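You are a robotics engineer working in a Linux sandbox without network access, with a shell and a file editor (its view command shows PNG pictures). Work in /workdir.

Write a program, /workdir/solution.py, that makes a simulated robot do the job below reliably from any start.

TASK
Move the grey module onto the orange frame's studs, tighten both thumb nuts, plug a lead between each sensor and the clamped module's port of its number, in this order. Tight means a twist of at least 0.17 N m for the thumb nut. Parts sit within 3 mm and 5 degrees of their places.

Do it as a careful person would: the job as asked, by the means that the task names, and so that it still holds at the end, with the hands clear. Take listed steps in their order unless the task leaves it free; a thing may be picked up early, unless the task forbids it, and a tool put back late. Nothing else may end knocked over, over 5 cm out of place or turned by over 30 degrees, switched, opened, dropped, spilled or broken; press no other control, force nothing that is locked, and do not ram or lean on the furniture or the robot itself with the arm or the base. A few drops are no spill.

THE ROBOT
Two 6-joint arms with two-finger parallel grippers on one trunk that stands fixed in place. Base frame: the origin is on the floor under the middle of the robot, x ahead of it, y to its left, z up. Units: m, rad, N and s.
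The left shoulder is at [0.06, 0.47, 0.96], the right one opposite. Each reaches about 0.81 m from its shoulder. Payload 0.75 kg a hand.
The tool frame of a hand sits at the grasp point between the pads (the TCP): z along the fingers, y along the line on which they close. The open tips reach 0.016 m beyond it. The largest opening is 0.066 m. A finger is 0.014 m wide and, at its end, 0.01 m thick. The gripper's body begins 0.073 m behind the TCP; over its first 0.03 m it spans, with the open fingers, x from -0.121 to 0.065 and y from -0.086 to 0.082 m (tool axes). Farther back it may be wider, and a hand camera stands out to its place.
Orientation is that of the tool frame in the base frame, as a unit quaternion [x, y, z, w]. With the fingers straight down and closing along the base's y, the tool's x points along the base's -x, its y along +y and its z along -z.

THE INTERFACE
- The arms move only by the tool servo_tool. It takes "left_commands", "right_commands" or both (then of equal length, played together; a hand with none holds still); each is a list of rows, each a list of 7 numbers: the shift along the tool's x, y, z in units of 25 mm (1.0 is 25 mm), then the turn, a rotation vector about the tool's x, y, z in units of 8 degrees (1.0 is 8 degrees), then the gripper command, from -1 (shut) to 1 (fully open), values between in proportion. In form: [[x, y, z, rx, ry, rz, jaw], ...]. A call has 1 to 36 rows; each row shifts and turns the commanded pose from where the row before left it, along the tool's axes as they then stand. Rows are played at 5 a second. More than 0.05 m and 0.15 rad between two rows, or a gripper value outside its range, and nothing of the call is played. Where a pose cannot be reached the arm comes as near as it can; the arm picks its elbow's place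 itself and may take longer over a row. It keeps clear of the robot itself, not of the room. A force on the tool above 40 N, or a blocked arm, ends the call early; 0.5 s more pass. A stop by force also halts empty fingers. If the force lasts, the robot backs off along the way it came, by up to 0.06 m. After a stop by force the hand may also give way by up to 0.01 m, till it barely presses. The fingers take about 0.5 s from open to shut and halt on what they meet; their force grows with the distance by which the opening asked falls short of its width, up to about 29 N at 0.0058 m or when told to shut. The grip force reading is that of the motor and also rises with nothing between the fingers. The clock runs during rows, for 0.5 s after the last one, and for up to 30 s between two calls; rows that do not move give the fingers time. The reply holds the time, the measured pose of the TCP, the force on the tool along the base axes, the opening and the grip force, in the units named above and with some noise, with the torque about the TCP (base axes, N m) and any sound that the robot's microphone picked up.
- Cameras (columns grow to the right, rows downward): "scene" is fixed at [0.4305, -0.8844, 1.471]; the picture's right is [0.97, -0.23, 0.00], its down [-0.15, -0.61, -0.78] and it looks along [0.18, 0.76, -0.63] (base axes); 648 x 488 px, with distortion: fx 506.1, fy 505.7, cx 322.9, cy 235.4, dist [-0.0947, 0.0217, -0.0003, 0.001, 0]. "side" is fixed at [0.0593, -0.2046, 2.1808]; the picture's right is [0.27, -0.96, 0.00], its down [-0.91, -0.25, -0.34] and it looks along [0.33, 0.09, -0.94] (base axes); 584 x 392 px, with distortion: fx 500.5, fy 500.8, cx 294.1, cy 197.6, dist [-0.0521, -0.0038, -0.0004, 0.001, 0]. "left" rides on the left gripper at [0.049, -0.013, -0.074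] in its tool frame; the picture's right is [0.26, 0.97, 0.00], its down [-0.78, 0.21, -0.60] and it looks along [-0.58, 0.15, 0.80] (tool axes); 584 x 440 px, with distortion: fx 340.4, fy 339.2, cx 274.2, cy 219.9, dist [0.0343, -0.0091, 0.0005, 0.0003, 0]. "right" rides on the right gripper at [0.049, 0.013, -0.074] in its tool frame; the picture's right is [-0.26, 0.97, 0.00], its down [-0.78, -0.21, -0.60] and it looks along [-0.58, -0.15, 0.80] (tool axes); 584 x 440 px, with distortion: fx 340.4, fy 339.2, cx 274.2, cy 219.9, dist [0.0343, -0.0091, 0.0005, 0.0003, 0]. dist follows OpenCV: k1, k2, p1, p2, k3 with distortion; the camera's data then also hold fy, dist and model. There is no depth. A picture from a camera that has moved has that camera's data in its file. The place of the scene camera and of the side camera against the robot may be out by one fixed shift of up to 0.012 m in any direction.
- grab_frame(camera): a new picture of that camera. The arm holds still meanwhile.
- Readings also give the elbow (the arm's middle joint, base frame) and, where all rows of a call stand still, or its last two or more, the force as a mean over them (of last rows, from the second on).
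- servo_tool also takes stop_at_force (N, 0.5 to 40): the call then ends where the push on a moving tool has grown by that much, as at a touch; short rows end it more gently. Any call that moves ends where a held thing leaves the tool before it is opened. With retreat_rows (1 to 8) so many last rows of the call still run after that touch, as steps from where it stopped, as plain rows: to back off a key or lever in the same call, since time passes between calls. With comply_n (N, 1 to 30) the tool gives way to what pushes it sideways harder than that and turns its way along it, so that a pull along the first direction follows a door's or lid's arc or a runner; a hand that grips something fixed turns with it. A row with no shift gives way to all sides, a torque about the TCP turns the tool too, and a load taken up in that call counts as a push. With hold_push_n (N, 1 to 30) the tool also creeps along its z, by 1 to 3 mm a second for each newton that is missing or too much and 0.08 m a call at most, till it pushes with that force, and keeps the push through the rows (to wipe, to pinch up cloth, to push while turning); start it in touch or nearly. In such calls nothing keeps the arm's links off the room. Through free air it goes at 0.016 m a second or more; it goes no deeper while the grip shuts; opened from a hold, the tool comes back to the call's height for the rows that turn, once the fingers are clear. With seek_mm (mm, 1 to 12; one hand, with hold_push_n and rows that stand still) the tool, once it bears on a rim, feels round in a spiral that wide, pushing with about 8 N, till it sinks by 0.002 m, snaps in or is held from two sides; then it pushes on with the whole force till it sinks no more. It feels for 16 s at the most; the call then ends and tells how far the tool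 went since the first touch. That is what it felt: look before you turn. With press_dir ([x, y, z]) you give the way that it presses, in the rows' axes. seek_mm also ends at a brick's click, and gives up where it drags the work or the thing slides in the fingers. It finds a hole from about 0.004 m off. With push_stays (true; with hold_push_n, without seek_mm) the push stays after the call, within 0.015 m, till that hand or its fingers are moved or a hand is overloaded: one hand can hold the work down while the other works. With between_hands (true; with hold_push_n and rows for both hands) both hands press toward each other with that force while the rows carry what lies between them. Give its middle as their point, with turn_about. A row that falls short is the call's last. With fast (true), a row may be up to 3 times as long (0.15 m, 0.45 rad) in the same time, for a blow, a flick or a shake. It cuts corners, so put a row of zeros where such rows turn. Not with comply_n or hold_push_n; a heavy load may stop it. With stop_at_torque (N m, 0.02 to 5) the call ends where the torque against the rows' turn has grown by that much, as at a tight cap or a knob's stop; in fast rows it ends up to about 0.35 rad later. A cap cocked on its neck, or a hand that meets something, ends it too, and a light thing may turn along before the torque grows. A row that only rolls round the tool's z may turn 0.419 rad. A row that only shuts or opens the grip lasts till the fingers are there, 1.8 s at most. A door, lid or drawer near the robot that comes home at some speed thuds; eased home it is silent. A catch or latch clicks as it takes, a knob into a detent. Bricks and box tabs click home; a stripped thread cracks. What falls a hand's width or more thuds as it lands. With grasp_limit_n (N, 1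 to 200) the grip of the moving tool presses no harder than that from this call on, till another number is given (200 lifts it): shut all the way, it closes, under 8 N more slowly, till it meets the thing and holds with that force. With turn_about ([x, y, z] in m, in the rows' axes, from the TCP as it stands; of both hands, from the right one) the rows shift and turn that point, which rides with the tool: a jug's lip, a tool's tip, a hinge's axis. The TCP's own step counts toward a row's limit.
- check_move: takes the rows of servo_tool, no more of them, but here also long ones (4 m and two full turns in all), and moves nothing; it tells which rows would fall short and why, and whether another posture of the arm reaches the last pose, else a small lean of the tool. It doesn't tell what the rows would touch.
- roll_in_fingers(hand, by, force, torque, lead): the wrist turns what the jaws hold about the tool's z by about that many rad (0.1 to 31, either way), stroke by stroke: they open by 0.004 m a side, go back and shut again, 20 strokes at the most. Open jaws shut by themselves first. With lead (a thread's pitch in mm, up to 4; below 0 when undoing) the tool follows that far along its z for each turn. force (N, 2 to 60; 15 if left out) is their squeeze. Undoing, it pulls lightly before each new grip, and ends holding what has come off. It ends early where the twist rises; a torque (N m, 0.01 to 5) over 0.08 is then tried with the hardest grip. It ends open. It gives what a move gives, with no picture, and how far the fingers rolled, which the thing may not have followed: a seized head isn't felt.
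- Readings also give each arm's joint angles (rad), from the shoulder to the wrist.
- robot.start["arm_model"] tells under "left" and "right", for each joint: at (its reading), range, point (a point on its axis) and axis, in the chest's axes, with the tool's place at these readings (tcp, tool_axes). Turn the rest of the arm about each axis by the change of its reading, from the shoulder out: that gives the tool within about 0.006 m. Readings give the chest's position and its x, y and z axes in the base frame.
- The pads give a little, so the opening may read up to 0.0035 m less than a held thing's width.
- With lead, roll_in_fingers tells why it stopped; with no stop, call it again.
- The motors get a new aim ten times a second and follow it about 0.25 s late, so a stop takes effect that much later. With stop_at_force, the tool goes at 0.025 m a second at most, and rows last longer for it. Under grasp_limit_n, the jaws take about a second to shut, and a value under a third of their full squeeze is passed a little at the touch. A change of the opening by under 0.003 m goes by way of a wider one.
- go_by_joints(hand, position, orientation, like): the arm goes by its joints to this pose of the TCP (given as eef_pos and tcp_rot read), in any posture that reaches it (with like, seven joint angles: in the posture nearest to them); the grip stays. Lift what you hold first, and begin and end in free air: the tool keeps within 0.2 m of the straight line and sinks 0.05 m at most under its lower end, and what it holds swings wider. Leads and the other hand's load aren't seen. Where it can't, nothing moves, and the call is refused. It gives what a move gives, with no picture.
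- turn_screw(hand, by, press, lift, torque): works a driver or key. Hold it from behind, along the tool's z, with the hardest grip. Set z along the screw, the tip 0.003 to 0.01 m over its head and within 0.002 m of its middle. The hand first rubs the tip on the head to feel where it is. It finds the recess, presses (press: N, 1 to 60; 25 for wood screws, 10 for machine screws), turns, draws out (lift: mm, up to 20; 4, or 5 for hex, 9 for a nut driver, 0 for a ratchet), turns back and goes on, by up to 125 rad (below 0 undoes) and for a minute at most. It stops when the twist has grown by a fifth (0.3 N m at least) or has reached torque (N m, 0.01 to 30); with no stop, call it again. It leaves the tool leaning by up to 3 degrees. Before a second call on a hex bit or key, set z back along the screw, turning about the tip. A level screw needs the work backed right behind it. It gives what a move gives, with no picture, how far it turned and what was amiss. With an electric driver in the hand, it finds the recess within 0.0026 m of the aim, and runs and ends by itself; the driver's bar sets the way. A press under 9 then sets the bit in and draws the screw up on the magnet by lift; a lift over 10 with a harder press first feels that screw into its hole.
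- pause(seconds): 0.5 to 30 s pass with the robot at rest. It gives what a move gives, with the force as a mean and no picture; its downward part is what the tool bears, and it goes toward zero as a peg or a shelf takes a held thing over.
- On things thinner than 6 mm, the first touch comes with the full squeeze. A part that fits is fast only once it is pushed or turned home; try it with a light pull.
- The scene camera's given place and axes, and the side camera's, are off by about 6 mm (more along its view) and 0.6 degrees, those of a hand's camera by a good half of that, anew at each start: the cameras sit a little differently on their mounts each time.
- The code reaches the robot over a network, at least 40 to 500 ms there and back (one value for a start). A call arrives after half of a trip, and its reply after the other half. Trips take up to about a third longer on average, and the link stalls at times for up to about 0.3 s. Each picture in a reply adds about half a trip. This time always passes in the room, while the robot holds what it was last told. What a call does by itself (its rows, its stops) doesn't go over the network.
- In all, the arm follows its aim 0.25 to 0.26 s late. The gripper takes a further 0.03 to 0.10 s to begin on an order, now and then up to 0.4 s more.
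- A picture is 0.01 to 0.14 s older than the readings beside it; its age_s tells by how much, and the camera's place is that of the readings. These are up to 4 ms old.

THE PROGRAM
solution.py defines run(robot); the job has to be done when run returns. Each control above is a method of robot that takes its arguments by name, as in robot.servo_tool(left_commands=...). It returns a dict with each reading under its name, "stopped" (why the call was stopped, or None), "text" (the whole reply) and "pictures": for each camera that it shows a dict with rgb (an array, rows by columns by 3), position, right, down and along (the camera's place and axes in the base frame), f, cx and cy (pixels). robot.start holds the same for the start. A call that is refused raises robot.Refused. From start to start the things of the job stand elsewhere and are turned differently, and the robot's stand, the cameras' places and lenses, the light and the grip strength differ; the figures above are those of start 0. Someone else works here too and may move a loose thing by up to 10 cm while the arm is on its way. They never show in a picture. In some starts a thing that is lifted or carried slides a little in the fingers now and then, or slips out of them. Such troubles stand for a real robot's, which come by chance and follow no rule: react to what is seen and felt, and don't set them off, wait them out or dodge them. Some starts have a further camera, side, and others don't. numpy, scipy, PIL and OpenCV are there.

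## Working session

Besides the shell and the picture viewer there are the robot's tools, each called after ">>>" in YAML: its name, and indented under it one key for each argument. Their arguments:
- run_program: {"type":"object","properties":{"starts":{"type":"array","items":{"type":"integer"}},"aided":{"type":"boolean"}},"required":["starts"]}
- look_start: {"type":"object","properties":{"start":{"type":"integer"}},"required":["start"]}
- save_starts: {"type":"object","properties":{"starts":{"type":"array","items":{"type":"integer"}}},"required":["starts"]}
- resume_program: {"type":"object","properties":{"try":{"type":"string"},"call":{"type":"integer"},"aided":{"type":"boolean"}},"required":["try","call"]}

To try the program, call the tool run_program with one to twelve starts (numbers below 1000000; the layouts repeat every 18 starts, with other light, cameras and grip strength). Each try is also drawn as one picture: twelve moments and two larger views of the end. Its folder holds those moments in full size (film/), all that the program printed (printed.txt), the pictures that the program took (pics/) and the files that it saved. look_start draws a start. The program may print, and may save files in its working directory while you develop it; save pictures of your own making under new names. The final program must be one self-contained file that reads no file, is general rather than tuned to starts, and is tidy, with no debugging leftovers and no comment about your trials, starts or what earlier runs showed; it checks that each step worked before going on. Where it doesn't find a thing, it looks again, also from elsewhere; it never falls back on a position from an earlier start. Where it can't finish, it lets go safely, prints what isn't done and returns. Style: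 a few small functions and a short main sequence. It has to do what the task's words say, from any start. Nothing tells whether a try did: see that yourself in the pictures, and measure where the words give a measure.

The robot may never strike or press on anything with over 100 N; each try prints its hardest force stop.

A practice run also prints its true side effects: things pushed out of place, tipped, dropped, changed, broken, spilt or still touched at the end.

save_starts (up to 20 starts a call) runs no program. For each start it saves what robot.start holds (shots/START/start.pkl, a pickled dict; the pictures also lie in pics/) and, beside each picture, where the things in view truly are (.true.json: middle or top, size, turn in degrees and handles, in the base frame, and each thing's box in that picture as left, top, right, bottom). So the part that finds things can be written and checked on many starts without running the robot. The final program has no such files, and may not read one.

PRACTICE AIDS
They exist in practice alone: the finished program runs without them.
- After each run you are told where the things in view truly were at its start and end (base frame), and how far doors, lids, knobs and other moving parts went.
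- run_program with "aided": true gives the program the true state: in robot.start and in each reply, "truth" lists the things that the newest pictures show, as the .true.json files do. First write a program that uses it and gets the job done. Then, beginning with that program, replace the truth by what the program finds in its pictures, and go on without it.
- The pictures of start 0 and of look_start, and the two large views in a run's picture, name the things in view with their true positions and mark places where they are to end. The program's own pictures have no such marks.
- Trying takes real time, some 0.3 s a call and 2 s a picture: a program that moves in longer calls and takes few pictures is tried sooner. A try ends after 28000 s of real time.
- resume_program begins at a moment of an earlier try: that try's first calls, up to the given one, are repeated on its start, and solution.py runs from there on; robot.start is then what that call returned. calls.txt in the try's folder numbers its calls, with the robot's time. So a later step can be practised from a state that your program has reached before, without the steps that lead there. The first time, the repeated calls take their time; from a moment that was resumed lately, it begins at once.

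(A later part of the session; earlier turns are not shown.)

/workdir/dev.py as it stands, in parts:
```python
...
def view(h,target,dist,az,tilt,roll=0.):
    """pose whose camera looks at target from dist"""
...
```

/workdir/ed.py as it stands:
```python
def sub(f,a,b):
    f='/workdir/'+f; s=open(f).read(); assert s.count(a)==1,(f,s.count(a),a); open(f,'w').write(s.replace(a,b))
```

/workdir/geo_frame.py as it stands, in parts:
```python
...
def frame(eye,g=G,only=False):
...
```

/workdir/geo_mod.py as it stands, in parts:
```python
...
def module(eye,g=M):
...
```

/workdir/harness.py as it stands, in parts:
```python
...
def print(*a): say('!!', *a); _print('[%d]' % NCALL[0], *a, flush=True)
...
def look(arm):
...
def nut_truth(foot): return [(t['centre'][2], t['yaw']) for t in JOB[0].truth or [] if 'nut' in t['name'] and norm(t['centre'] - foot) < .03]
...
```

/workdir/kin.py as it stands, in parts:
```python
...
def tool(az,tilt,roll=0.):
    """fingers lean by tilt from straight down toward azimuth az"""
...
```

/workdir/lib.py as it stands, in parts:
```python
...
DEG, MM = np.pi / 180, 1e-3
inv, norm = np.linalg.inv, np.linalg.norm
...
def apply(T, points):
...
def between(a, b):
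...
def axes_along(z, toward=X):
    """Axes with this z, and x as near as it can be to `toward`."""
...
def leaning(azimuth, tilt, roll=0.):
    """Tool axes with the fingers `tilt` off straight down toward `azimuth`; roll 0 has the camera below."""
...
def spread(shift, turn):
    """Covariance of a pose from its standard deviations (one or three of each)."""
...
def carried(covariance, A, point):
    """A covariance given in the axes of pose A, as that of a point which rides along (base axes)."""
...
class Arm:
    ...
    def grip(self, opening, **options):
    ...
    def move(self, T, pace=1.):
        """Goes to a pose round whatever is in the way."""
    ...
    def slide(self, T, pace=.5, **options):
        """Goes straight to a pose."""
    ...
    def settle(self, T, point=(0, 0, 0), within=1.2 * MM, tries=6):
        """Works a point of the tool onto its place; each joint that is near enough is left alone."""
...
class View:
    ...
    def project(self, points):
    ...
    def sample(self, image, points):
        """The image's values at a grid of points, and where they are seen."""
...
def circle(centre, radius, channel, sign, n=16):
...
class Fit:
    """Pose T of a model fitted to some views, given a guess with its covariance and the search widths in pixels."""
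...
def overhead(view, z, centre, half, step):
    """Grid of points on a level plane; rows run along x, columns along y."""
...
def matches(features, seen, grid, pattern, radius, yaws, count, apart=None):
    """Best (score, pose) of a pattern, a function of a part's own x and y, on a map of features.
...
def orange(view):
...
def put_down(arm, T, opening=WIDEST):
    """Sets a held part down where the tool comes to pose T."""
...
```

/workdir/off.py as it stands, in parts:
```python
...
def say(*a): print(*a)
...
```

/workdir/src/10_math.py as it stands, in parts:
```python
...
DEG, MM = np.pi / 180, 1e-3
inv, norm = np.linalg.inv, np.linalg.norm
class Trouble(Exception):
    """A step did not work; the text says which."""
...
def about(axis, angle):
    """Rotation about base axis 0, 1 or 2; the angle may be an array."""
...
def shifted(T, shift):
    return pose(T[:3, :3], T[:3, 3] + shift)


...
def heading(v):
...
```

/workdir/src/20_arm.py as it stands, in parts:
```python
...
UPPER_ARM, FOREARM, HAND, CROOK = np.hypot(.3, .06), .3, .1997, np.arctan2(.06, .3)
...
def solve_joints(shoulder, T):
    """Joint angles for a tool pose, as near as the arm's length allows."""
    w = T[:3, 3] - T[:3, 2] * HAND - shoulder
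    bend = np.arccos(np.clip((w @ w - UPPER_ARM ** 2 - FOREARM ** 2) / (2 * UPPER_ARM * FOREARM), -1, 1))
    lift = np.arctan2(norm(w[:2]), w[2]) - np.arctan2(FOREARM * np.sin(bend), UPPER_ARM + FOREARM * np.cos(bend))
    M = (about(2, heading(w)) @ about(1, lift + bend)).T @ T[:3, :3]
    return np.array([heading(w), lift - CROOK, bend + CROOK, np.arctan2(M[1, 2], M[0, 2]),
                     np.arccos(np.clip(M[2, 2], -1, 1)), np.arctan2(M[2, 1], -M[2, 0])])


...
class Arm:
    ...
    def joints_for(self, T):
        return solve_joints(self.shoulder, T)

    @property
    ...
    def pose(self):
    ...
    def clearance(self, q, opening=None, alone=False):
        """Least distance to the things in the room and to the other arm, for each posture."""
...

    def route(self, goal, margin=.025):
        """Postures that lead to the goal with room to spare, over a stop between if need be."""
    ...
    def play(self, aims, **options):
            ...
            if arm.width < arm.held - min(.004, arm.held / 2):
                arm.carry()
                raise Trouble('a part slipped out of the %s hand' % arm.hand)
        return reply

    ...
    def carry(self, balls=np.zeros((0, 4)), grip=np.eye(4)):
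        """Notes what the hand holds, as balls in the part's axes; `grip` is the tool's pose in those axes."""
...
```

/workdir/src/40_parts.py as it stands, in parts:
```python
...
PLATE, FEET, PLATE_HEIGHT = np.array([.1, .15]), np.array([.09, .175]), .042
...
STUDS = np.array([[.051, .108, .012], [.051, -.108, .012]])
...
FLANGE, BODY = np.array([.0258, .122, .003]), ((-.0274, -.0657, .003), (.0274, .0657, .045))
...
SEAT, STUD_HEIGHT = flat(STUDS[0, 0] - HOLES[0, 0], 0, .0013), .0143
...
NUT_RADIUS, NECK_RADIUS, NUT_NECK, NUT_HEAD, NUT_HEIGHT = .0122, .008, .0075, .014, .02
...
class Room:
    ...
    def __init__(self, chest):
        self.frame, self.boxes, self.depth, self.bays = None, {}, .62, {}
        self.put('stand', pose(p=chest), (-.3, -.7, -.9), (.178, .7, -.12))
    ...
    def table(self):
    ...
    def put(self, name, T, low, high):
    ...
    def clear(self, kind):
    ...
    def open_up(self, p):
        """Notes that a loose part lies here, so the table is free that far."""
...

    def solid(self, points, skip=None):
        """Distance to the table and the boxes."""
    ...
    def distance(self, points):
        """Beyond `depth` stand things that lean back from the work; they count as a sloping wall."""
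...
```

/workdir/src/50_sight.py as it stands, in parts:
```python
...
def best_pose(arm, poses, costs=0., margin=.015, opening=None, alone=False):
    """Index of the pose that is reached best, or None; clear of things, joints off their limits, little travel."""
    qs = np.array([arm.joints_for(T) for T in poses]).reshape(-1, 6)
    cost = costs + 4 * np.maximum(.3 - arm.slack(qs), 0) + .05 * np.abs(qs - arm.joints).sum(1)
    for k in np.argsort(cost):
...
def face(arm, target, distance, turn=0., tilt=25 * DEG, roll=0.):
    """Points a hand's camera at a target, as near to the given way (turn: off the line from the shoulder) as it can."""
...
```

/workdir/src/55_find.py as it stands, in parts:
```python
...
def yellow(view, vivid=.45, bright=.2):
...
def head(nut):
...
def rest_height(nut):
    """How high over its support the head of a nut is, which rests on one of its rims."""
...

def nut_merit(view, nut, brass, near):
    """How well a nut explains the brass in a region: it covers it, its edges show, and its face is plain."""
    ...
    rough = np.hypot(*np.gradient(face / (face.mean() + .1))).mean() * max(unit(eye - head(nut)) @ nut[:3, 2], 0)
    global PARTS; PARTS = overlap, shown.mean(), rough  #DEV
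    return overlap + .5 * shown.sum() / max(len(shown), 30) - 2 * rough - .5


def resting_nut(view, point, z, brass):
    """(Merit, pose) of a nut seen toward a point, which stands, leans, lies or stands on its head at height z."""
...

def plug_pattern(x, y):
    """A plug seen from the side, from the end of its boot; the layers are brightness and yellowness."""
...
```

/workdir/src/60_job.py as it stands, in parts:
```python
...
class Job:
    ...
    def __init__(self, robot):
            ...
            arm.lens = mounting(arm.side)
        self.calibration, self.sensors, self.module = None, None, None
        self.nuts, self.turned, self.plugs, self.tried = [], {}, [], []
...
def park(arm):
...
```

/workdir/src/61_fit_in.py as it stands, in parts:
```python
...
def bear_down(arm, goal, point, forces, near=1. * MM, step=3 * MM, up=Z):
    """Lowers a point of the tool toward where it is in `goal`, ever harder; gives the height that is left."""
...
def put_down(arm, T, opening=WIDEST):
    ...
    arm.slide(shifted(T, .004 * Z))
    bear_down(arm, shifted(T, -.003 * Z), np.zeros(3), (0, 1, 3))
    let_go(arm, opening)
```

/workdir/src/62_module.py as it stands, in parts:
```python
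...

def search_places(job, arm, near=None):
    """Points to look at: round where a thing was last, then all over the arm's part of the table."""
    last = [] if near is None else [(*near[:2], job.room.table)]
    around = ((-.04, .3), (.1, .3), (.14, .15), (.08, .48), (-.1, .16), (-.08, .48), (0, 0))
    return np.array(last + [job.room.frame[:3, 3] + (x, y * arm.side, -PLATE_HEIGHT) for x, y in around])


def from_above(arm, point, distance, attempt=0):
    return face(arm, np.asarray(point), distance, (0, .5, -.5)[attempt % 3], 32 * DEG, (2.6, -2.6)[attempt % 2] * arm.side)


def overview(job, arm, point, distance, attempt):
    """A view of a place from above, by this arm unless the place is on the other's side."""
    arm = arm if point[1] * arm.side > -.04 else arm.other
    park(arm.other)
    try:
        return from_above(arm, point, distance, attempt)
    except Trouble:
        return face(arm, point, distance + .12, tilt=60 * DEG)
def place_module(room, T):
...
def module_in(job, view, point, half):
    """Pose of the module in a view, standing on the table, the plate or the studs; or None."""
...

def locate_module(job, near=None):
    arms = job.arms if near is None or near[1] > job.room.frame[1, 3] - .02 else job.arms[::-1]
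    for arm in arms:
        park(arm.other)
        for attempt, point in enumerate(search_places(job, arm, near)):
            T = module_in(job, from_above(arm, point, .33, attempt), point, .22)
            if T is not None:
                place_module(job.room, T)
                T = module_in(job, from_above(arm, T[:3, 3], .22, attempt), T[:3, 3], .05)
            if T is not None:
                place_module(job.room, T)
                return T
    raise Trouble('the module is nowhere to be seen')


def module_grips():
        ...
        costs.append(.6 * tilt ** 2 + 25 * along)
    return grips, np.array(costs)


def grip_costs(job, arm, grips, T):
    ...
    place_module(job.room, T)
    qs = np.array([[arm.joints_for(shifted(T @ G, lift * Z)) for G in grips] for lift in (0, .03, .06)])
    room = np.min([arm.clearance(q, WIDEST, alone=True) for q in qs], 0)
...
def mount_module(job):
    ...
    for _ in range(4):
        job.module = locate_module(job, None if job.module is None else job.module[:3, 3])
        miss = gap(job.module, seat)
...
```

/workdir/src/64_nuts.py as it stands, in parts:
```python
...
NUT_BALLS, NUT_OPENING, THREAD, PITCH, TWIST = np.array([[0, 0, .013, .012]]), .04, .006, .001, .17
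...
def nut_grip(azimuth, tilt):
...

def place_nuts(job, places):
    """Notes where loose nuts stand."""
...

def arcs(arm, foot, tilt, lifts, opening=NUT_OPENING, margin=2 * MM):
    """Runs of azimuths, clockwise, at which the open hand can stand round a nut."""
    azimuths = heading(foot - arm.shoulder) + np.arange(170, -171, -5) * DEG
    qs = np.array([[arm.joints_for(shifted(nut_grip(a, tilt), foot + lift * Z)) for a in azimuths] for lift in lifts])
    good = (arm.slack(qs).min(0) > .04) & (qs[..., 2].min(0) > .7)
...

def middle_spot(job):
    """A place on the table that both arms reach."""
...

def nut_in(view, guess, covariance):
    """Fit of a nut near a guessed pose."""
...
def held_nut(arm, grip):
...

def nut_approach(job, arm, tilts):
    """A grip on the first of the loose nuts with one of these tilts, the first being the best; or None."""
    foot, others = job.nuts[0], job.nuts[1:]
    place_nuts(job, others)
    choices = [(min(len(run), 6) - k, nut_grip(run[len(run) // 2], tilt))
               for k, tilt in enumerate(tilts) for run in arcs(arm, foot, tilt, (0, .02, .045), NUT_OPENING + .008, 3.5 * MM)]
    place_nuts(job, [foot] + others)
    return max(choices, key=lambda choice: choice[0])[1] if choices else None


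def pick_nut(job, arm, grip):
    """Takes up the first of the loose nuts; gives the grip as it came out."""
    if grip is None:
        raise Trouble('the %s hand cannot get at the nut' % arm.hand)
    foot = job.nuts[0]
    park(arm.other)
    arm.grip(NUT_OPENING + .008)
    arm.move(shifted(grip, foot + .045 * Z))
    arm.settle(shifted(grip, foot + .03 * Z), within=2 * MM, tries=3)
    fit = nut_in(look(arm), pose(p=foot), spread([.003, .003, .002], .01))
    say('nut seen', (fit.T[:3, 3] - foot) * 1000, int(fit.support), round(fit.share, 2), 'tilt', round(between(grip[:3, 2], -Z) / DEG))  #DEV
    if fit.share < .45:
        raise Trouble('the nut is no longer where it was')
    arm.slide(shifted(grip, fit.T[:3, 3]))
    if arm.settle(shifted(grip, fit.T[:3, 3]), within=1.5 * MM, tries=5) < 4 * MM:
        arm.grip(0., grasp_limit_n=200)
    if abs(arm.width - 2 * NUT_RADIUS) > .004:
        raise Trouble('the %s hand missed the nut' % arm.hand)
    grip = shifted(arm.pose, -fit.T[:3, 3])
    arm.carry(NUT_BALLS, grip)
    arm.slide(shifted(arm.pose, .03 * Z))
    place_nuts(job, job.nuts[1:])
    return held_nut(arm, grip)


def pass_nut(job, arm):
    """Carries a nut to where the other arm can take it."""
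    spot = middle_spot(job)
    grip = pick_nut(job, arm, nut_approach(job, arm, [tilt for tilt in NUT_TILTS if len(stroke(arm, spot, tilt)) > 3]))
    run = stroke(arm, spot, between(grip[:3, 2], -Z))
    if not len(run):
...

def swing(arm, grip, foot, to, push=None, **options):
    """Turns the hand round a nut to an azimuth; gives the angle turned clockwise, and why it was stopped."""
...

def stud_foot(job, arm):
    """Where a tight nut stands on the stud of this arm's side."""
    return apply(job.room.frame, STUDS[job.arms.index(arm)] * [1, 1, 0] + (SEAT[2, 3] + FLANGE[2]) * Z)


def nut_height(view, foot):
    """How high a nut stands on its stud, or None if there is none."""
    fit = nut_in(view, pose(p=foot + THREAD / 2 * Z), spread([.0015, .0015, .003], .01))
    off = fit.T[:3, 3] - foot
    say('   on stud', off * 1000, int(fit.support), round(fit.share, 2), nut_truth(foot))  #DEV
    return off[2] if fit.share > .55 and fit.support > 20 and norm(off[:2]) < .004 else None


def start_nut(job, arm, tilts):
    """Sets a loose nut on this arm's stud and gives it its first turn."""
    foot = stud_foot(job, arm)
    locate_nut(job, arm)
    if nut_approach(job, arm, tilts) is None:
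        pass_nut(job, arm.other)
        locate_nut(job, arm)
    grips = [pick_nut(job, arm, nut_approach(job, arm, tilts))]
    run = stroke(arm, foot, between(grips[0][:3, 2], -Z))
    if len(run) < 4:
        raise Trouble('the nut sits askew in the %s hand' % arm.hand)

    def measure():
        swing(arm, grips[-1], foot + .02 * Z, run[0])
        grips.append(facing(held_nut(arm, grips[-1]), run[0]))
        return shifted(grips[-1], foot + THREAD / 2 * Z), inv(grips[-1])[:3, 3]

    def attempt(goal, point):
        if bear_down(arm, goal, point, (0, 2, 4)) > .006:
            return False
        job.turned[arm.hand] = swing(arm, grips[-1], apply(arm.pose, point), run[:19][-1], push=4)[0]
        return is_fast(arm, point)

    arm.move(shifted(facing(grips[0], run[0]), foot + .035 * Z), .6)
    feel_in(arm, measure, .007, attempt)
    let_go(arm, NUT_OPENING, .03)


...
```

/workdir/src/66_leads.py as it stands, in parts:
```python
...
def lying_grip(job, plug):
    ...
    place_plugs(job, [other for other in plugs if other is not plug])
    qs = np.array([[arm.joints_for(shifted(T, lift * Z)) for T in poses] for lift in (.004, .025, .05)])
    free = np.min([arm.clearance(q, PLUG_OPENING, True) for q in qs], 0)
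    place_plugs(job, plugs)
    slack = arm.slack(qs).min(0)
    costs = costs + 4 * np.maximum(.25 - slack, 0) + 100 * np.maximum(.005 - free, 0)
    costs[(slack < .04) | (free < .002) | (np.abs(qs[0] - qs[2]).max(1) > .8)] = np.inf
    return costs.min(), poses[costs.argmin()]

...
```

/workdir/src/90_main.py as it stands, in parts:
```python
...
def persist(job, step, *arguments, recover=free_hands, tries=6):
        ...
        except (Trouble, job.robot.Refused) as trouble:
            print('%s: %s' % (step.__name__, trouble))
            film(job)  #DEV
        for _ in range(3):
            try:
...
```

```bash
cd /workdir && cat > p1.py <<'EOF'
from ed import sub
sub('src/10_math.py', '''    return pose(T[:3, :3], T[:3, 3] + shift)
''', '''    T = np.array(T)
    T[..., :3, 3] += shift
    return T
''')
sub('src/20_arm.py', '''    """Joint angles for a tool pose, as near as the arm's length allows."""
    w = T[:3, 3] - T[:3, 2] * HAND - shoulder
    bend = np.arccos(np.clip((w @ w - UPPER_ARM ** 2 - FOREARM ** 2) / (2 * UPPER_ARM * FOREARM), -1, 1))
    lift = np.arctan2(norm(w[:2]), w[2]) - np.arctan2(FOREARM * np.sin(bend), UPPER_ARM + FOREARM * np.cos(bend))
    M = (about(2, heading(w)) @ about(1, lift + bend)).T @ T[:3, :3]
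    return np.array([heading(w), lift - CROOK, bend + CROOK, np.arctan2(M[1, 2], M[0, 2]),
                     np.arccos(np.clip(M[2, 2], -1, 1)), np.arctan2(M[2, 1], -M[2, 0])])
''', '''    """Joint angles for one tool pose or many, as near as the arm's length allows."""
    x, y, z = np.moveaxis(T[..., :3, 3] - T[..., :3, 2] * HAND - shoulder, -1, 0)
    bend = np.arccos(np.clip((x * x + y * y + z * z - UPPER_ARM ** 2 - FOREARM ** 2) / (2 * UPPER_ARM * FOREARM), -1, 1))
    lift = np.arctan2(np.hypot(x, y), z) - np.arctan2(FOREARM * np.sin(bend), UPPER_ARM + FOREARM * np.cos(bend))
    M = about(1, -lift - bend) @ about(2, -np.arctan2(y, x)) @ T[..., :3, :3]
    return np.stack([np.arctan2(y, x), lift - CROOK, bend + CROOK, np.arctan2(M[..., 1, 2], M[..., 0, 2]),
                     np.arccos(np.clip(M[..., 2, 2], -1, 1)), np.arctan2(M[..., 2, 1], -M[..., 2, 0])], -1)
''')
sub('src/20_arm.py', "        return solve_joints(self.shoulder, T)\n", "        return solve_joints(self.shoulder, np.asarray(T))\n")
sub('src/20_arm.py', '''                arm.carry()
                raise Trouble('a part slipped''', '''                arm.carry()
                self.room.falls.append(arm.pose[:3, 3])
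                raise Trouble('a part slipped''')
sub('src/20_arm.py', '''    def route(self, goal''', '''    def descent_costs(self, poses, opening):
        """For each pose, what it costs the open hand to come down to it; infinite where it cannot."""
        qs = np.array([self.joints_for(shifted(poses, lift * Z)) for lift in (.004, .025, .05)])
        slack, free = self.slack(qs).min(0), np.zeros(len(poses))
        fine = (slack > .04) & (np.abs(qs[0] - qs[2]).max(1) < .8)
        free[fine] = np.min([self.clearance(q[fine], opening, True) for q in qs], 0)
        return np.where(free > .002, 4 * np.maximum(.25 - slack, 0) + 100 * np.maximum(.005 - free, 0), np.inf)

    def route(self, goal''')
sub('src/40_parts.py', "self.frame, self.boxes, self.depth, self.bays = None, {}, .62, {}", "self.frame, self.boxes, self.depth, self.bays, self.falls = None, {}, .62, {}, []")
sub('src/40_parts.py', '''    def solid(self, points''', '''    def take_falls(self):
        """The points of the table over which parts have lately left a hand."""
        falls, self.falls = self.falls, []
        return [np.r_[p[:2], self.table] for p in falls[::-1]]

    def solid(self, points''')
sub('src/50_sight.py', "    qs = np.array([arm.joints_for(T) for T in poses]).reshape(-1, 6)\n", "    qs = arm.joints_for(poses)\n")
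sub('src/61_fit_in.py', '''    bear_down(arm, shifted(T, -.003 * Z), np.zeros(3), (0, 1, 3))
''', '''    bear_down(arm, shifted(T, -.003 * Z), np.zeros(3), (0, 1, 3))
    arm.room.falls.append(T[:3, 3])
''')
sub('src/60_job.py', "self.calibration, self.sensors, self.module = None, None, None", "self.calibration, self.sensors, self.module, self.setbacks = None, None, None, 0")
sub('src/62_module.py', '''def search_places(job, arm, near=None):
    """Points to look at: round where a thing was last, then all over the arm's part of the table."""
    last = [] if near is None else [(*near[:2], job.room.table)]
    around = ((-.04, .3), (.1, .3), (.14, .15), (.08, .48), (-.1, .16), (-.08, .48), (0, 0))
    return np.array(last + [job.room.frame[:3, 3] + (x, y * arm.side, -PLATE_HEIGHT) for x, y in around])


def from_above(arm, point, distance, attempt=0):
    return face(arm, np.asarray(point), distance, (0, .5, -.5)[attempt % 3], 32 * DEG, (2.6, -2.6)[attempt % 2] * arm.side)


def overview(job, arm, point, distance, attempt):
    """A view of a place from above, by this arm unless the place is on the other's side."""
    arm = arm if point[1] * arm.side > -.04 else arm.other
    park(arm.other)
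    try:
        return from_above(arm, point, distance, attempt)
''', '''def search_places(job):
    """Points to look at all over the table, first on its left."""
    around = ((-.04, .3), (.1, .3), (.14, .15), (.08, .48), (-.1, .16), (-.08, .48), (0, 0), (-.15, 0), (.16, 0))
    return [job.room.frame[:3, 3] + (x, y * side, -PLATE_HEIGHT) for side in (1, -1) for x, y in around]


def from_above(arm, point, distance, attempt=0, tilt=32 * DEG):
    return face(arm, point, distance, (0, .5, -.5)[attempt % 3], tilt, (2.6, -2.6)[attempt % 2] * arm.side)


def overview(job, arm, point, distance, attempt, tilt=32 * DEG):
    """A view of a place from above, by this arm unless the place is on the other's side; a setback changes the way."""
    arm = arm if point[1] * arm.side > -.04 else arm.other
    park(arm.other)
    try:
        return from_above(arm, point, distance, attempt + job.setbacks, tilt)
''')
sub('src/62_module.py', '''def locate_module(job, near=None):
    arms = job.arms if near is None or near[1] > job.room.frame[1, 3] - .02 else job.arms[::-1]
    for arm in arms:
        park(arm.other)
        for attempt, point in enumerate(search_places(job, arm, near)):
            T = module_in(job, from_above(arm, point, .33, attempt), point, .22)
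            if T is not None:
                place_module(job.room, T)
                T = module_in(job, from_above(arm, T[:3, 3], .22, attempt), T[:3, 3], .05)
            if T is not None:
                place_module(job.room, T)
                return T
    raise Trouble('the module is nowhere to be seen')
''', '''def locate_module(job):
    last = [] if job.module is None else [np.r_[job.module[:2, 3], job.room.table]]
    for attempt, point in enumerate(job.room.take_falls() + last + search_places(job)):
        arm = job.left if point[1] > job.room.frame[1, 3] - .02 else job.right
        T = module_in(job, overview(job, arm, point, .33, attempt), point, .22)
        if T is not None:
            place_module(job.room, T)
            T = module_in(job, overview(job, arm, T[:3, 3], .22, attempt), T[:3, 3], .05)
        if T is not None:
            place_module(job.room, T)
            return T
    raise Trouble('the module is nowhere to be seen')
''')
sub('src/62_module.py', "locate_module(job, None if job.module is None else job.module[:3, 3])", "locate_module(job)")
sub('src/62_module.py', "qs = np.array([[arm.joints_for(shifted(T @ G, lift * Z)) for G in grips] for lift in (0, .03, .06)])", "qs = np.array([arm.joints_for(shifted(T @ grips, lift * Z)) for lift in (0, .03, .06)])")
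sub('src/62_module.py', "    return grips, np.array(costs)\n", "    return np.array(grips), np.array(costs)\n")
sub('src/66_leads.py', '''    qs = np.array([[arm.joints_for(shifted(T, lift * Z)) for T in poses] for lift in (.004, .025, .05)])
    free = np.min([arm.clearance(q, PLUG_OPENING, True) for q in qs], 0)
    place_plugs(job, plugs)
    slack = arm.slack(qs).min(0)
    costs = costs + 4 * np.maximum(.25 - slack, 0) + 100 * np.maximum(.005 - free, 0)
    costs[(slack < .04) | (free < .002) | (np.abs(qs[0] - qs[2]).max(1) > .8)] = np.inf
''', '''    costs += arm.descent_costs(poses, PLUG_OPENING)
    place_plugs(job, plugs)
''')
sub('src/66_leads.py', "    costs += arm.descent_costs(poses, PLUG_OPENING)", "    costs = costs + arm.descent_costs(poses, PLUG_OPENING)")
sub('src/90_main.py', '''            print('%s: %s' % (step.__name__, trouble))
''', '''            print('%s: %s' % (step.__name__, trouble))
            job.setbacks += 1
''')
EOF
python3 p1.py; grep -n "costs +=" src/*.py; cat t8.py
```

```text
src/67_pass.py:94:    costs += course_costs(arm, courses) + onward_costs(arm, courses, *taut_courses(arm, high_root(job)), 1.5)
src/67_pass.py:211:    costs += [.3 * between(level(course[-1][:3, 2]), -level(job.left.pose[:3, 2])) for course in courses]
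from off import *; from tools import load, truth
import time
FR={0:(.55,-.051),1:(.552,-.047),2:(.497,.042),3:(.506,-.103),4:(.45,0),5:(.40,-.051),6:(.498,-.1),7:(.448,-.006),8:(.445,-.098),9:(.549,0),10:(.45,0),11:(.45,.052),12:(.546,-.051),13:(.551,.003),14:(.445,-.056),15:(.445,.052),16:(.511,.031),17:(.499,-.105)}
class R: pass
def mk(s,d=(0,0,0)):
    r=R(); r.start=load(s); job=Job(r); job.room.set_frame(shifted(flat(*FR[s],.781),d)); job.room.depth=FR[s][0]+.12+d[0]; return job
if __name__=='__main__':
  for s,d in [(9,(0,0,0)),(9,(.012,0,0)),(9,(.009,0,-.009)),(13,(.012,0,0)),(13,(.009,0,-.009)),(0,(.012,0,0)),(0,(.008,.008,-.005)),(16,(.008,-.008,-.005)),(2,(.008,-.008,-.005)),(3,(.008,.008,-.005))]:
    job=mk(s,d); t=[t for t in truth(s) if 'module' in t['name']][0]; T=shifted(flat(*t['centre'][:2],.7413,np.radians(t['yaw']+90)),d); out=[]
    for k in range(3):
        try: arm,G,P,last=module_plan(job,T)
        except Trouble as e: out.append('FAIL'); break
        out.append((arm.hand,'tilt',round(np.degrees(between(G[:3,2],-Z))),'camdown' if G[2,0]<0 else 'camup','y',round((G[1,3]+.008*G[1,2])*1000),'to',(inv(job.room.frame)@P)[:2,3].round(2).tolist(),'lean',round(between(P[:3,2],Z)/DEG),'slack',round(float(arm.slack(arm.joints_for(P@G))),2))); T=P
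        if last: break
    print(s,d,*out)
```

```bash
cd /workdir && cat > p2.py <<'EOF'
from ed import sub
import re
s=open('src/55_find.py').read()
a=s.index('def resting_nut'); b=s.index('def plug_pattern')
s=s[:a]+'''def resting_nut(view, point, z):
    """(Merit, pose) of a nut seen toward a point, which stands, leans, lies or stands on its head at height z."""
    eye, found = view.T[:3, 3], []
    reaches = np.maximum(np.array([5, 3.5, 2.4]) * MM * view.focal[0] / norm(point - eye), 3)
    brass, near = brass_near(view, point)
    for tilt, step in ((0, 360), (180, 360), (55, 20), (90, 20)):
        for yaw in range(0, 360, step):
            T = pose(about(2, yaw * DEG) @ about(1, tilt * DEG))
            centre = eye + (point - eye) * (z + rest_height(T) - eye[2]) / (point[2] - eye[2])
            T = shifted(T, centre - apply(T, .0125 * Z))
            covariance = carried(spread([.003, .003, .0015], [.01, .01, .15]), pose(p=centre), T[:3, 3])
            T = Fit([view], nut_edges, T, covariance, reaches).T
            found.append((nut_merit(view, T, brass, near) + .08 * (tilt == 0), T))
    global FOUND; FOUND = found  #DEV
    return max(found, key=lambda nut: nut[0])


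def brass_spots(view, z, centre, half):
    """Points near the centre at which a view shows something like a nut that rests at height z."""
    grid = overhead(view, z + NUT_HEAD, centre[:2], half + .025, .0015)
    found = matches(*view.sample(2 * yellow(view, .15, .12) - 1, grid), grid, nut_pattern, .024, np.zeros(1), 4, .02)
    return [T[:3, 3] for score, T in found if score > .6]


'''+s[b:]
open('src/55_find.py','w').write(s)
sub('src/55_find.py','''def nut_merit(''','''def brass_near(view, point):
    """Masks of the brass in a view, and of the region round a point in which the lack of it tells something."""
    brass, radius = yellow(view, .15, .12) > 0, .022 * view.focal[0] / norm(point - view.T[:3, 3])
    near = cv2.circle(np.zeros_like(view.free), np.int32(view.project(point)), int(radius), 1, -1) > 0
    return brass, near & (view.free > 0) & (brass | (orange(view) == 0))


def nut_merit(''')
sub('src/55_find.py',"    global PARTS; PARTS = overlap, shown.mean(), rough  #DEV\n","")

s=open('src/64_nuts.py').read()
a=s.index('def place_nuts'); b=s.index('def arcs')
s=s[:a]+'''def place_nuts(job, nuts):
    """Notes the poses of the loose nuts."""
    job.nuts = nuts
    job.room.clear('nut')
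    for k, nut in enumerate(nuts):
        job.room.put(('nut', k), nut, *NUT_BOX)
        job.room.open_up(head(nut))


'''+s[b:]
s=s.replace("qs = np.array([[arm.joints_for(shifted(nut_grip(a, tilt), foot + lift * Z)) for a in azimuths] for lift in lifts])",
 "qs = np.array([arm.joints_for(shifted([nut_grip(a, tilt) for a in azimuths], foot + lift * Z)) for lift in lifts])")
a=s.index('def middle_spot'); b=s.index('def nut_in')
s=s[:a]+'''def stud_foot(job, arm):
    """Where a tight nut stands on the stud of this arm's side."""
    return apply(job.room.frame, STUDS[job.arms.index(arm)] * [1, 1, 0] + (SEAT[2, 3] + FLANGE[2]) * Z)


def loose_nuts(job, view, point, half):
    """Poses of the nuts that a view shows on the table or the plate near a point, but not on a stud."""
    room, eye, found = job.room, view.T[:3, 3], []
    taken = [stud_foot(job, arm) + (NUT_HEAD + THREAD / 2) * Z for arm in job.arms]

    def is_new(p):
        return all(between(p - eye, q - eye) * norm(q - eye) > .011 for q in taken)

    for z in (room.table, room.frame[2, 3] + .002):
        found += [resting_nut(view, p, z) for p in brass_spots(view, z, point, half)
                  if is_new(p) and -.002 < room.solid(p, skip='nut') < .021 and room.distance(p + .006 * Z) > -.05]
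    nuts = []
    for merit, nut in sorted(found, key=lambda nut: -nut[0]):
        say('  nut?', round(merit, 2), head(nut) * 1000, 'tilt', round(between(nut[:3, 2], Z) / DEG), is_new(head(nut)), nut_truth(head(nut)))  #DEV
        if merit > .4 and is_new(head(nut)):
            nuts.append(nut)
            taken.append(head(nut))
    return nuts


def locate_nut(job, taker):
    """Finds a loose nut, and puts it first among them."""
    for attempt, point in enumerate([*job.room.take_falls(), *map(head, job.nuts), *search_places(job)]):
        found = loose_nuts(job, overview(job, taker, point, .3, attempt), point, .25)
        for p in sorted(map(head, found), key=lambda p: norm(p - taker.shoulder)):
            close = loose_nuts(job, overview(job, taker, p, .17, attempt, 42 * DEG), p, .1)
            if any(norm(p - head(nut)) < .015 for nut in close):
                close.sort(key=lambda nut: norm(p - head(nut)))
                for nut in found + job.nuts:
                    close += [nut] * all(norm(head(nut) - head(other)) > .02 for other in close)
                return place_nuts(job, close)
        place_nuts(job, [nut for nut in job.nuts if norm(head(nut) - point) > .01])
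    raise Trouble('no loose nut is to be seen')


'''+s[b:]
a=s.index('def nut_approach'); b=s.index('def swing')
s=s[:a]+'''def nut_approach(job, arm, tilts):
    """A pose to take the first of the loose nuts with, if it stands, at one of these tilts (the best first); or None."""
    nuts, foot = job.nuts, job.nuts[0][:3, 3]
    place_nuts(job, nuts[1:])
    choices = [(min(len(run), 6) - k, shifted(nut_grip(run[len(run) // 2], tilt), foot))
               for k, tilt in enumerate(tilts) for run in arcs(arm, foot, tilt, (0, .02, .045), NUT_OPENING + .008, 3.5 * MM)]
    place_nuts(job, nuts)
    return max(choices, key=lambda choice: choice[0])[1] if choices and nuts[0][2, 2] > .9 else None


def pick_nut(job, arm, T):
    """Takes up the first of the loose nuts at a pose of the tool."""
    nut = job.nuts[0]
    park(arm.other)
    arm.grip(NUT_OPENING + .008)
    arm.move(shifted(T, .045 * Z))
    arm.settle(shifted(T, .03 * Z), within=2 * MM, tries=3)
    fit = nut_in(look(arm), nut, spread([.003, .003, .002], [.01, .01, .05]))
    say('nut seen', (head(fit.T) - head(nut)) * 1000, int(fit.support), round(fit.share, 2), 'tilt', round(between(T[:3, 2], -Z) / DEG))  #DEV
    if fit.share < .45:
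        raise Trouble('the nut is no longer where it was')
    step = head(fit.T) - head(nut)
    arm.slide(shifted(T, step))
    if arm.settle(shifted(T, step), within=1.5 * MM, tries=5) < 4 * MM:
        arm.grip(0., grasp_limit_n=200)
    if abs(arm.width - 2 * NUT_RADIUS) > .004:
        raise Trouble('the %s hand missed the nut' % arm.hand)
    place_nuts(job, job.nuts[1:])
    arm.carry(NUT_BALLS, inv(shifted(nut, step)) @ arm.pose)
    arm.slide(shifted(arm.pose, .03 * Z))


def nut_holds(nut):
    """Poses of the tool that take a resting nut by its head, and what each costs."""
    point, holds, costs = head(nut) + max(.011 - rest_height(nut), 0) * Z, [], []
    for turn, tilt, roll in itertools.product(np.arange(0, 360, 15) * DEG, np.r_[0:31:10, 35:61:5] * DEG, (0, np.pi)):
        R = leaning(heading(nut[:3, 2]) + turn, tilt, roll)
        skew = abs(R[:, 1] @ nut[:3, 2])
        if skew < .3:
            holds.append(pose(R, point - R @ [.0027, 0, .009]))
            costs.append(2 * skew + .6 * tilt ** 2)
    return np.array(holds), np.array(costs)


def nut_rests(job, arm, taker):
    """Poses in which an arm may set a nut down, and how far each is from one that the taker can use.

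    A nut that is laid on its side with its neck away from the shoulder can be stood up next."""
    x, rests, costs = job.room.frame[0, 3], [], []
    for spot, cost in (((x - .14, 0), 0), ((x - .14, .06), .5), ((x - .05, .33), .2 if taker is job.left else 2)):
        spot = np.r_[spot, job.room.table]
        if all(norm(head(nut) - spot) > .045 for nut in job.nuts):
            for turn, tilt in itertools.product(np.arange(-180, 180, 15) * DEG, (0, np.pi / 2, -np.pi / 2)):
                R = about(2, turn) @ about(0, tilt)
                rests.append(pose(R, spot + rest_height(R) * Z - NUT_HEAD * R[:, 2]))
                costs.append(cost + (tilt != 0) * (4 + between(R[:, 2], (arm.shoulder - spot) * [1, 1, 0])))
    return np.array(rests), np.array(costs)


def nut_moves(job, arm, taker, nut):
    """The ways (cost, arm, where to take it, where to let go) in which an arm can set a nut down anew."""
    (holds, costs), (rests, needs) = nut_holds(nut), nut_rests(job, arm, taker)
    costs += arm.descent_costs(holds, NUT_OPENING + .008)
    for T, cost in zip(holds[costs < np.inf], costs[costs < np.inf]):
        held = inv(T) @ nut
        ends = rests @ inv(pose(axes_along(held[:3, 2] * [1, 0, 1], Y), head(held)) @ pose(p=-NUT_HEAD * Z))
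        tilts = np.arccos(np.clip(-ends[:, 2, 2], -1, 1))
        ends, total = ends[tilts < 1.06], (cost + needs + .6 * tilts ** 2)[tilts < 1.06]
        total += arm.descent_costs(ends, NUT_OPENING) + .1 * np.abs(arm.joints_for(ends) - arm.joints_for(T)).sum(1)
        if total.min(initial=np.inf) < np.inf:
            yield total.min(), arm, T, ends[total.argmin()]


def move_nut(job, taker):
    """Sets the first of the loose nuts down anew: a step toward standing upright within the taker's reach."""
    nuts = job.nuts
    place_nuts(job, nuts[1:])
    moves = [move for arm in job.arms for move in nut_moves(job, arm, taker, nuts[0])]
    place_nuts(job, nuts)
    if not moves:
        place_nuts(job, nuts[::-1])
        raise Trouble('no hand gets at the nut')
    cost, arm, start, end = min(moves, key=lambda move: move[0])
    say('move nut', arm.hand, round(cost, 2), 'tilts', [round(between(T[:3, 2], -Z) / DEG * np.sign(1e-9 - T[2, 0])) for T in (start, end)], end[:3, 3] * 1000)  #DEV
    pick_nut(job, arm, start)
    put_down(arm, end, NUT_OPENING)


def fetch_nut(job, arm, tilts):
    """Takes a nut upright into a hand."""
    for _ in range(5):
        locate_nut(job, arm)
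        if (T := nut_approach(job, arm, tilts)) is not None:
            pick_nut(job, arm, T)
            return held_nut(arm, shifted(arm.pose, -(arm.pose @ inv(arm.hold))[:3, 3]))
        move_nut(job, arm)
    raise Trouble('no nut comes to stand where the %s hand can take it' % arm.hand)


'''+s[b:]
a=s.index('def stud_foot', s.index('def swing')); b=s.index('def nut_height')
s=s[:a]+s[b:]
s=s.replace('''    foot = stud_foot(job, arm)
    locate_nut(job, arm)
    if nut_approach(job, arm, tilts) is None:
        pass_nut(job, arm.other)
        locate_nut(job, arm)
    grips = [pick_nut(job, arm, nut_approach(job, arm, tilts))]
''','''    foot, grips = stud_foot(job, arm), [fetch_nut(job, arm, tilts)]
''')
open('src/64_nuts.py','w').write(s)
EOF
python3 p2.py; cat > t35.py <<'EOF'
"""nut planner dry run"""
from t8 import *
import off, sys, time
G=off.__dict__; G['say']=lambda *a: None
rng=np.random.default_rng(1)
for s in eval(sys.argv[1]):
    job=mk(s,(.005,0,0)); place_module(job.room,job.room.frame@SEAT)
    for trial in range(12):
        taker=job.arms[trial%2]; foot=stud_foot(job,taker)
        lengths = {tilt: len(stroke(taker, foot, tilt)) for tilt in NUT_TILTS}
        tilts = sorted((tilt for tilt in NUT_TILTS if lengths[tilt] > 6), key=lengths.get, reverse=True)
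        while True:
            p=job.room.frame[:3,3]+[rng.uniform(-.17,.16),rng.uniform(-.25,.3),0]
            p[2]=job.room.frame[2,3] if (np.abs(p-job.room.frame[:3,3])[:2]<PLATE).all() else job.room.table
            tilt=rng.choice([0,55,90,180]); R=about(2,rng.uniform(0,7))@about(1,tilt*DEG)
            nut=pose(R,p+rest_height(R)*Z-NUT_HEAD*R[:,2])
            if job.room.solid(head(nut)+.008*Z,'nut')>.013: break
        out=[s,taker.hand,((p-job.room.frame[:3,3])*1000).round(),tilt]; t0=time.process_time()
        for k in range(5):
            place_nuts(job,[nut])
            if nut_approach(job,taker,tilts) is not None: out.append('OK'); break
            place_nuts(job,[])
            moves = [move for arm in job.arms for move in nut_moves(job, arm, taker, nut)]
            if not moves: out.append('STUCK'); break
            cost,arm,a,b=min(moves,key=lambda m:m[0]); held=inv(a)@nut
            nut=b@pose(axes_along(held[:3, 2] * [1, 0, 1], Y), head(held)) @ pose(p=-NUT_HEAD * Z)
            out.append('%s %.1f %s->%d y%.2f'%(arm.hand[0],cost,[round(between(T[:3, 2], -Z) / DEG * np.sign(1e-9 - T[2, 0])) for T in (a,b)],round(between(nut[:3,2],Z)/DEG),nut[1,3]))
        print(*out,'%.1fs'%(time.process_time()-t0))
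EOF
python3 t35.py '[0,5,9,11]'
```

```text
0 left [ -1. 273. -42.] 0 OK 0.1s
0 right [-70.  -1.   0.] 180 r 7.7 [-35, 55]->90 y0.00 l 5.6 [0, 0]->90 y0.05 l 2.1 [55, -35]->0 y0.00 OK 3.8s
0 left [-117.  283.  -42.] 55 l 0.5 [30, -25]->0 y0.00 OK 2.7s
0 right [ 36. 177. -42.] 90 STUCK 0.3s
0 left [ 133. -228.  -42.] 90 r 1.7 [-35, 55]->0 y0.00 OK 0.7s
0 right [-149.  103.  -42.] 90 l 4.8 [10, 10]->90 y-0.01 l 1.8 [-30, 60]->0 y-0.00 OK 2.5s
0 left [  26. -107.    0.] 55 r 0.6 [30, -25]->0 y-0.00 OK 0.5s
0 right [  95. -145.    0.] 180 r 7.3 [-45, 45]->90 y0.00 l 5.6 [0, 0]->90 y0.05 l 2.1 [55, -35]->0 y0.00 OK 3.9s
0 left [112. 224. -42.] 180 l 6.6 [60, -30]->90 y0.33 l 2.7 [50, -40]->0 y0.33 OK 2.1s
0 right [ -80. -246.  -42.] 180 r 7.4 [-40, 50]->90 y0.00 l 5.6 [0, 0]->90 y0.05 l 2.1 [55, -35]->0 y0.00 OK 5.5s
0 left [ 68. 210. -42.] 180 l 6.4 [60, -30]->90 y0.33 l 2.7 [50, -40]->0 y0.33 OK 2.1s
0 right [ 41. 193. -42.] 55 STUCK 0.4s
5 left [-120.   15.  -42.] 55 l 0.8 [20, -35]->0 y0.33 OK 0.8s
5 right [  25. -237.  -42.] 180 STUCK 1.8s
5 left [133. 205. -42.] 55 l 2.0 [-10, 44]->0 y0.33 OK 0.9s
5 right [ 104. -216.  -42.] 180 STUCK 1.2s
5 left [-46. -76.   0.] 180 STUCK 1.2s
5 right [ -31. -192.  -42.] 0 OK 0.2s
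5 left [-44. 149.   0.] 90 STUCK 0.3s
5 right [116.  98. -42.] 90 STUCK 0.3s
5 left [ -90. -109.    0.] 0 OK 0.3s
5 right [-85. 170. -42.] 0 l 0.2 [0, 0]->0 y0.00 OK 2.2s
5 left [-20.  73.   0.] 55 l 5.2 [-30, 5]->90 y-0.01 l 4.9 [10, 10]->90 y-0.01 l 4.4 [10, 10]->90 y-0.01 l 4.4 [10, 10]->90 y-0.01 l 4.4 [10, 10]->90 y-0.01 3.2s
5 right [-50.  -3.   0.] 180 STUCK 1.0s
9 left [-134. -138.  -42.] 55 r 0.5 [-35, 20]->0 y-0.00 OK 0.7s
9 right [-67.  67.   0.] 55 STUCK 0.3s
9 left [ 86. 185. -42.] 90 STUCK 0.2s
9 right [133. 129. -42.] 180 STUCK 0.3s
9 left [-145.   19.  -42.] 90 l 4.7 [10, 10]->90 y-0.01 l 1.8 [-30, 60]->0 y-0.00 OK 2.0s
9 right [ -3. 182. -42.] 0 l 0.2 [-10, -10]->0 y0.00 OK 2.8s
9 left [-37. -88.   0.] 0 r 0.2 [20, 20]->0 y0.00 OK 0.8s
9 right [-129.  153.  -42.] 90 l 1.8 [-40, 50]->0 y0.00 OK 1.3s
9 left [-93. 213. -42.] 0 OK 0.2s
9 right [152.  94. -42.] 180 STUCK 0.3s
9 left [-104.  294.  -42.] 90 l 2.2 [-40, 50]->0 y0.33 OK 1.1s
9 right [  -4. -241.  -42.] 0 OK 0.2s
11 left [-101.  248.  -42.] 55 l 0.9 [-40, 15]->0 y0.00 OK 2.3s
11 right [ 160. -106.  -42.] 0 r 1.6 [35, 35]->0 y-0.00 OK 0.6s
11 left [ 30. 193. -42.] 90 l 2.1 [50, -40]->0 y0.33 OK 1.2s
11 right [  81. -235.  -42.] 90 r 1.9 [-40, 50]->0 y0.00 OK 1.4s
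11 left [ 30. 224. -42.] 0 OK 0.3s
11 right [-75. 181. -42.] 90 l 2.0 [-40, 50]->0 y0.00 OK 1.9s
11 left [-145.  280.  -42.] 55 l 0.7 [-20, 35]->0 y-0.00 OK 1.6s
11 right [ 5. 86.  0.] 90 l 6.5 [-20, -20]->90 y0.05 l 5.3 [0, 0]->90 y-0.01 l 3.5 [50, -40]->0 y0.06 OK 2.3s
11 left [ 144. -165.  -42.] 90 r 5.0 [20, 20]->90 y0.01 r 4.3 [20, 20]->90 y0.01 r 4.3 [20, 20]->90 y0.01 r 4.3 [20, 20]->90 y0.01 r 4.3 [20, 20]->90 y0.01 5.0s
11 right [-122.  145.  -42.] 180 STUCK 1.1s
11 left [-155. -154.  -42.] 55 r 0.7 [-20, 35]->0 y-0.00 OK 1.8s
11 right [ 93. 119.   0.] 180 l 7.0 [60, -30]->90 y0.05 l 4.7 [0, 0]->90 y-0.01 l 3.5 [50, -40]->0 y0.06 OK 4.0s
```

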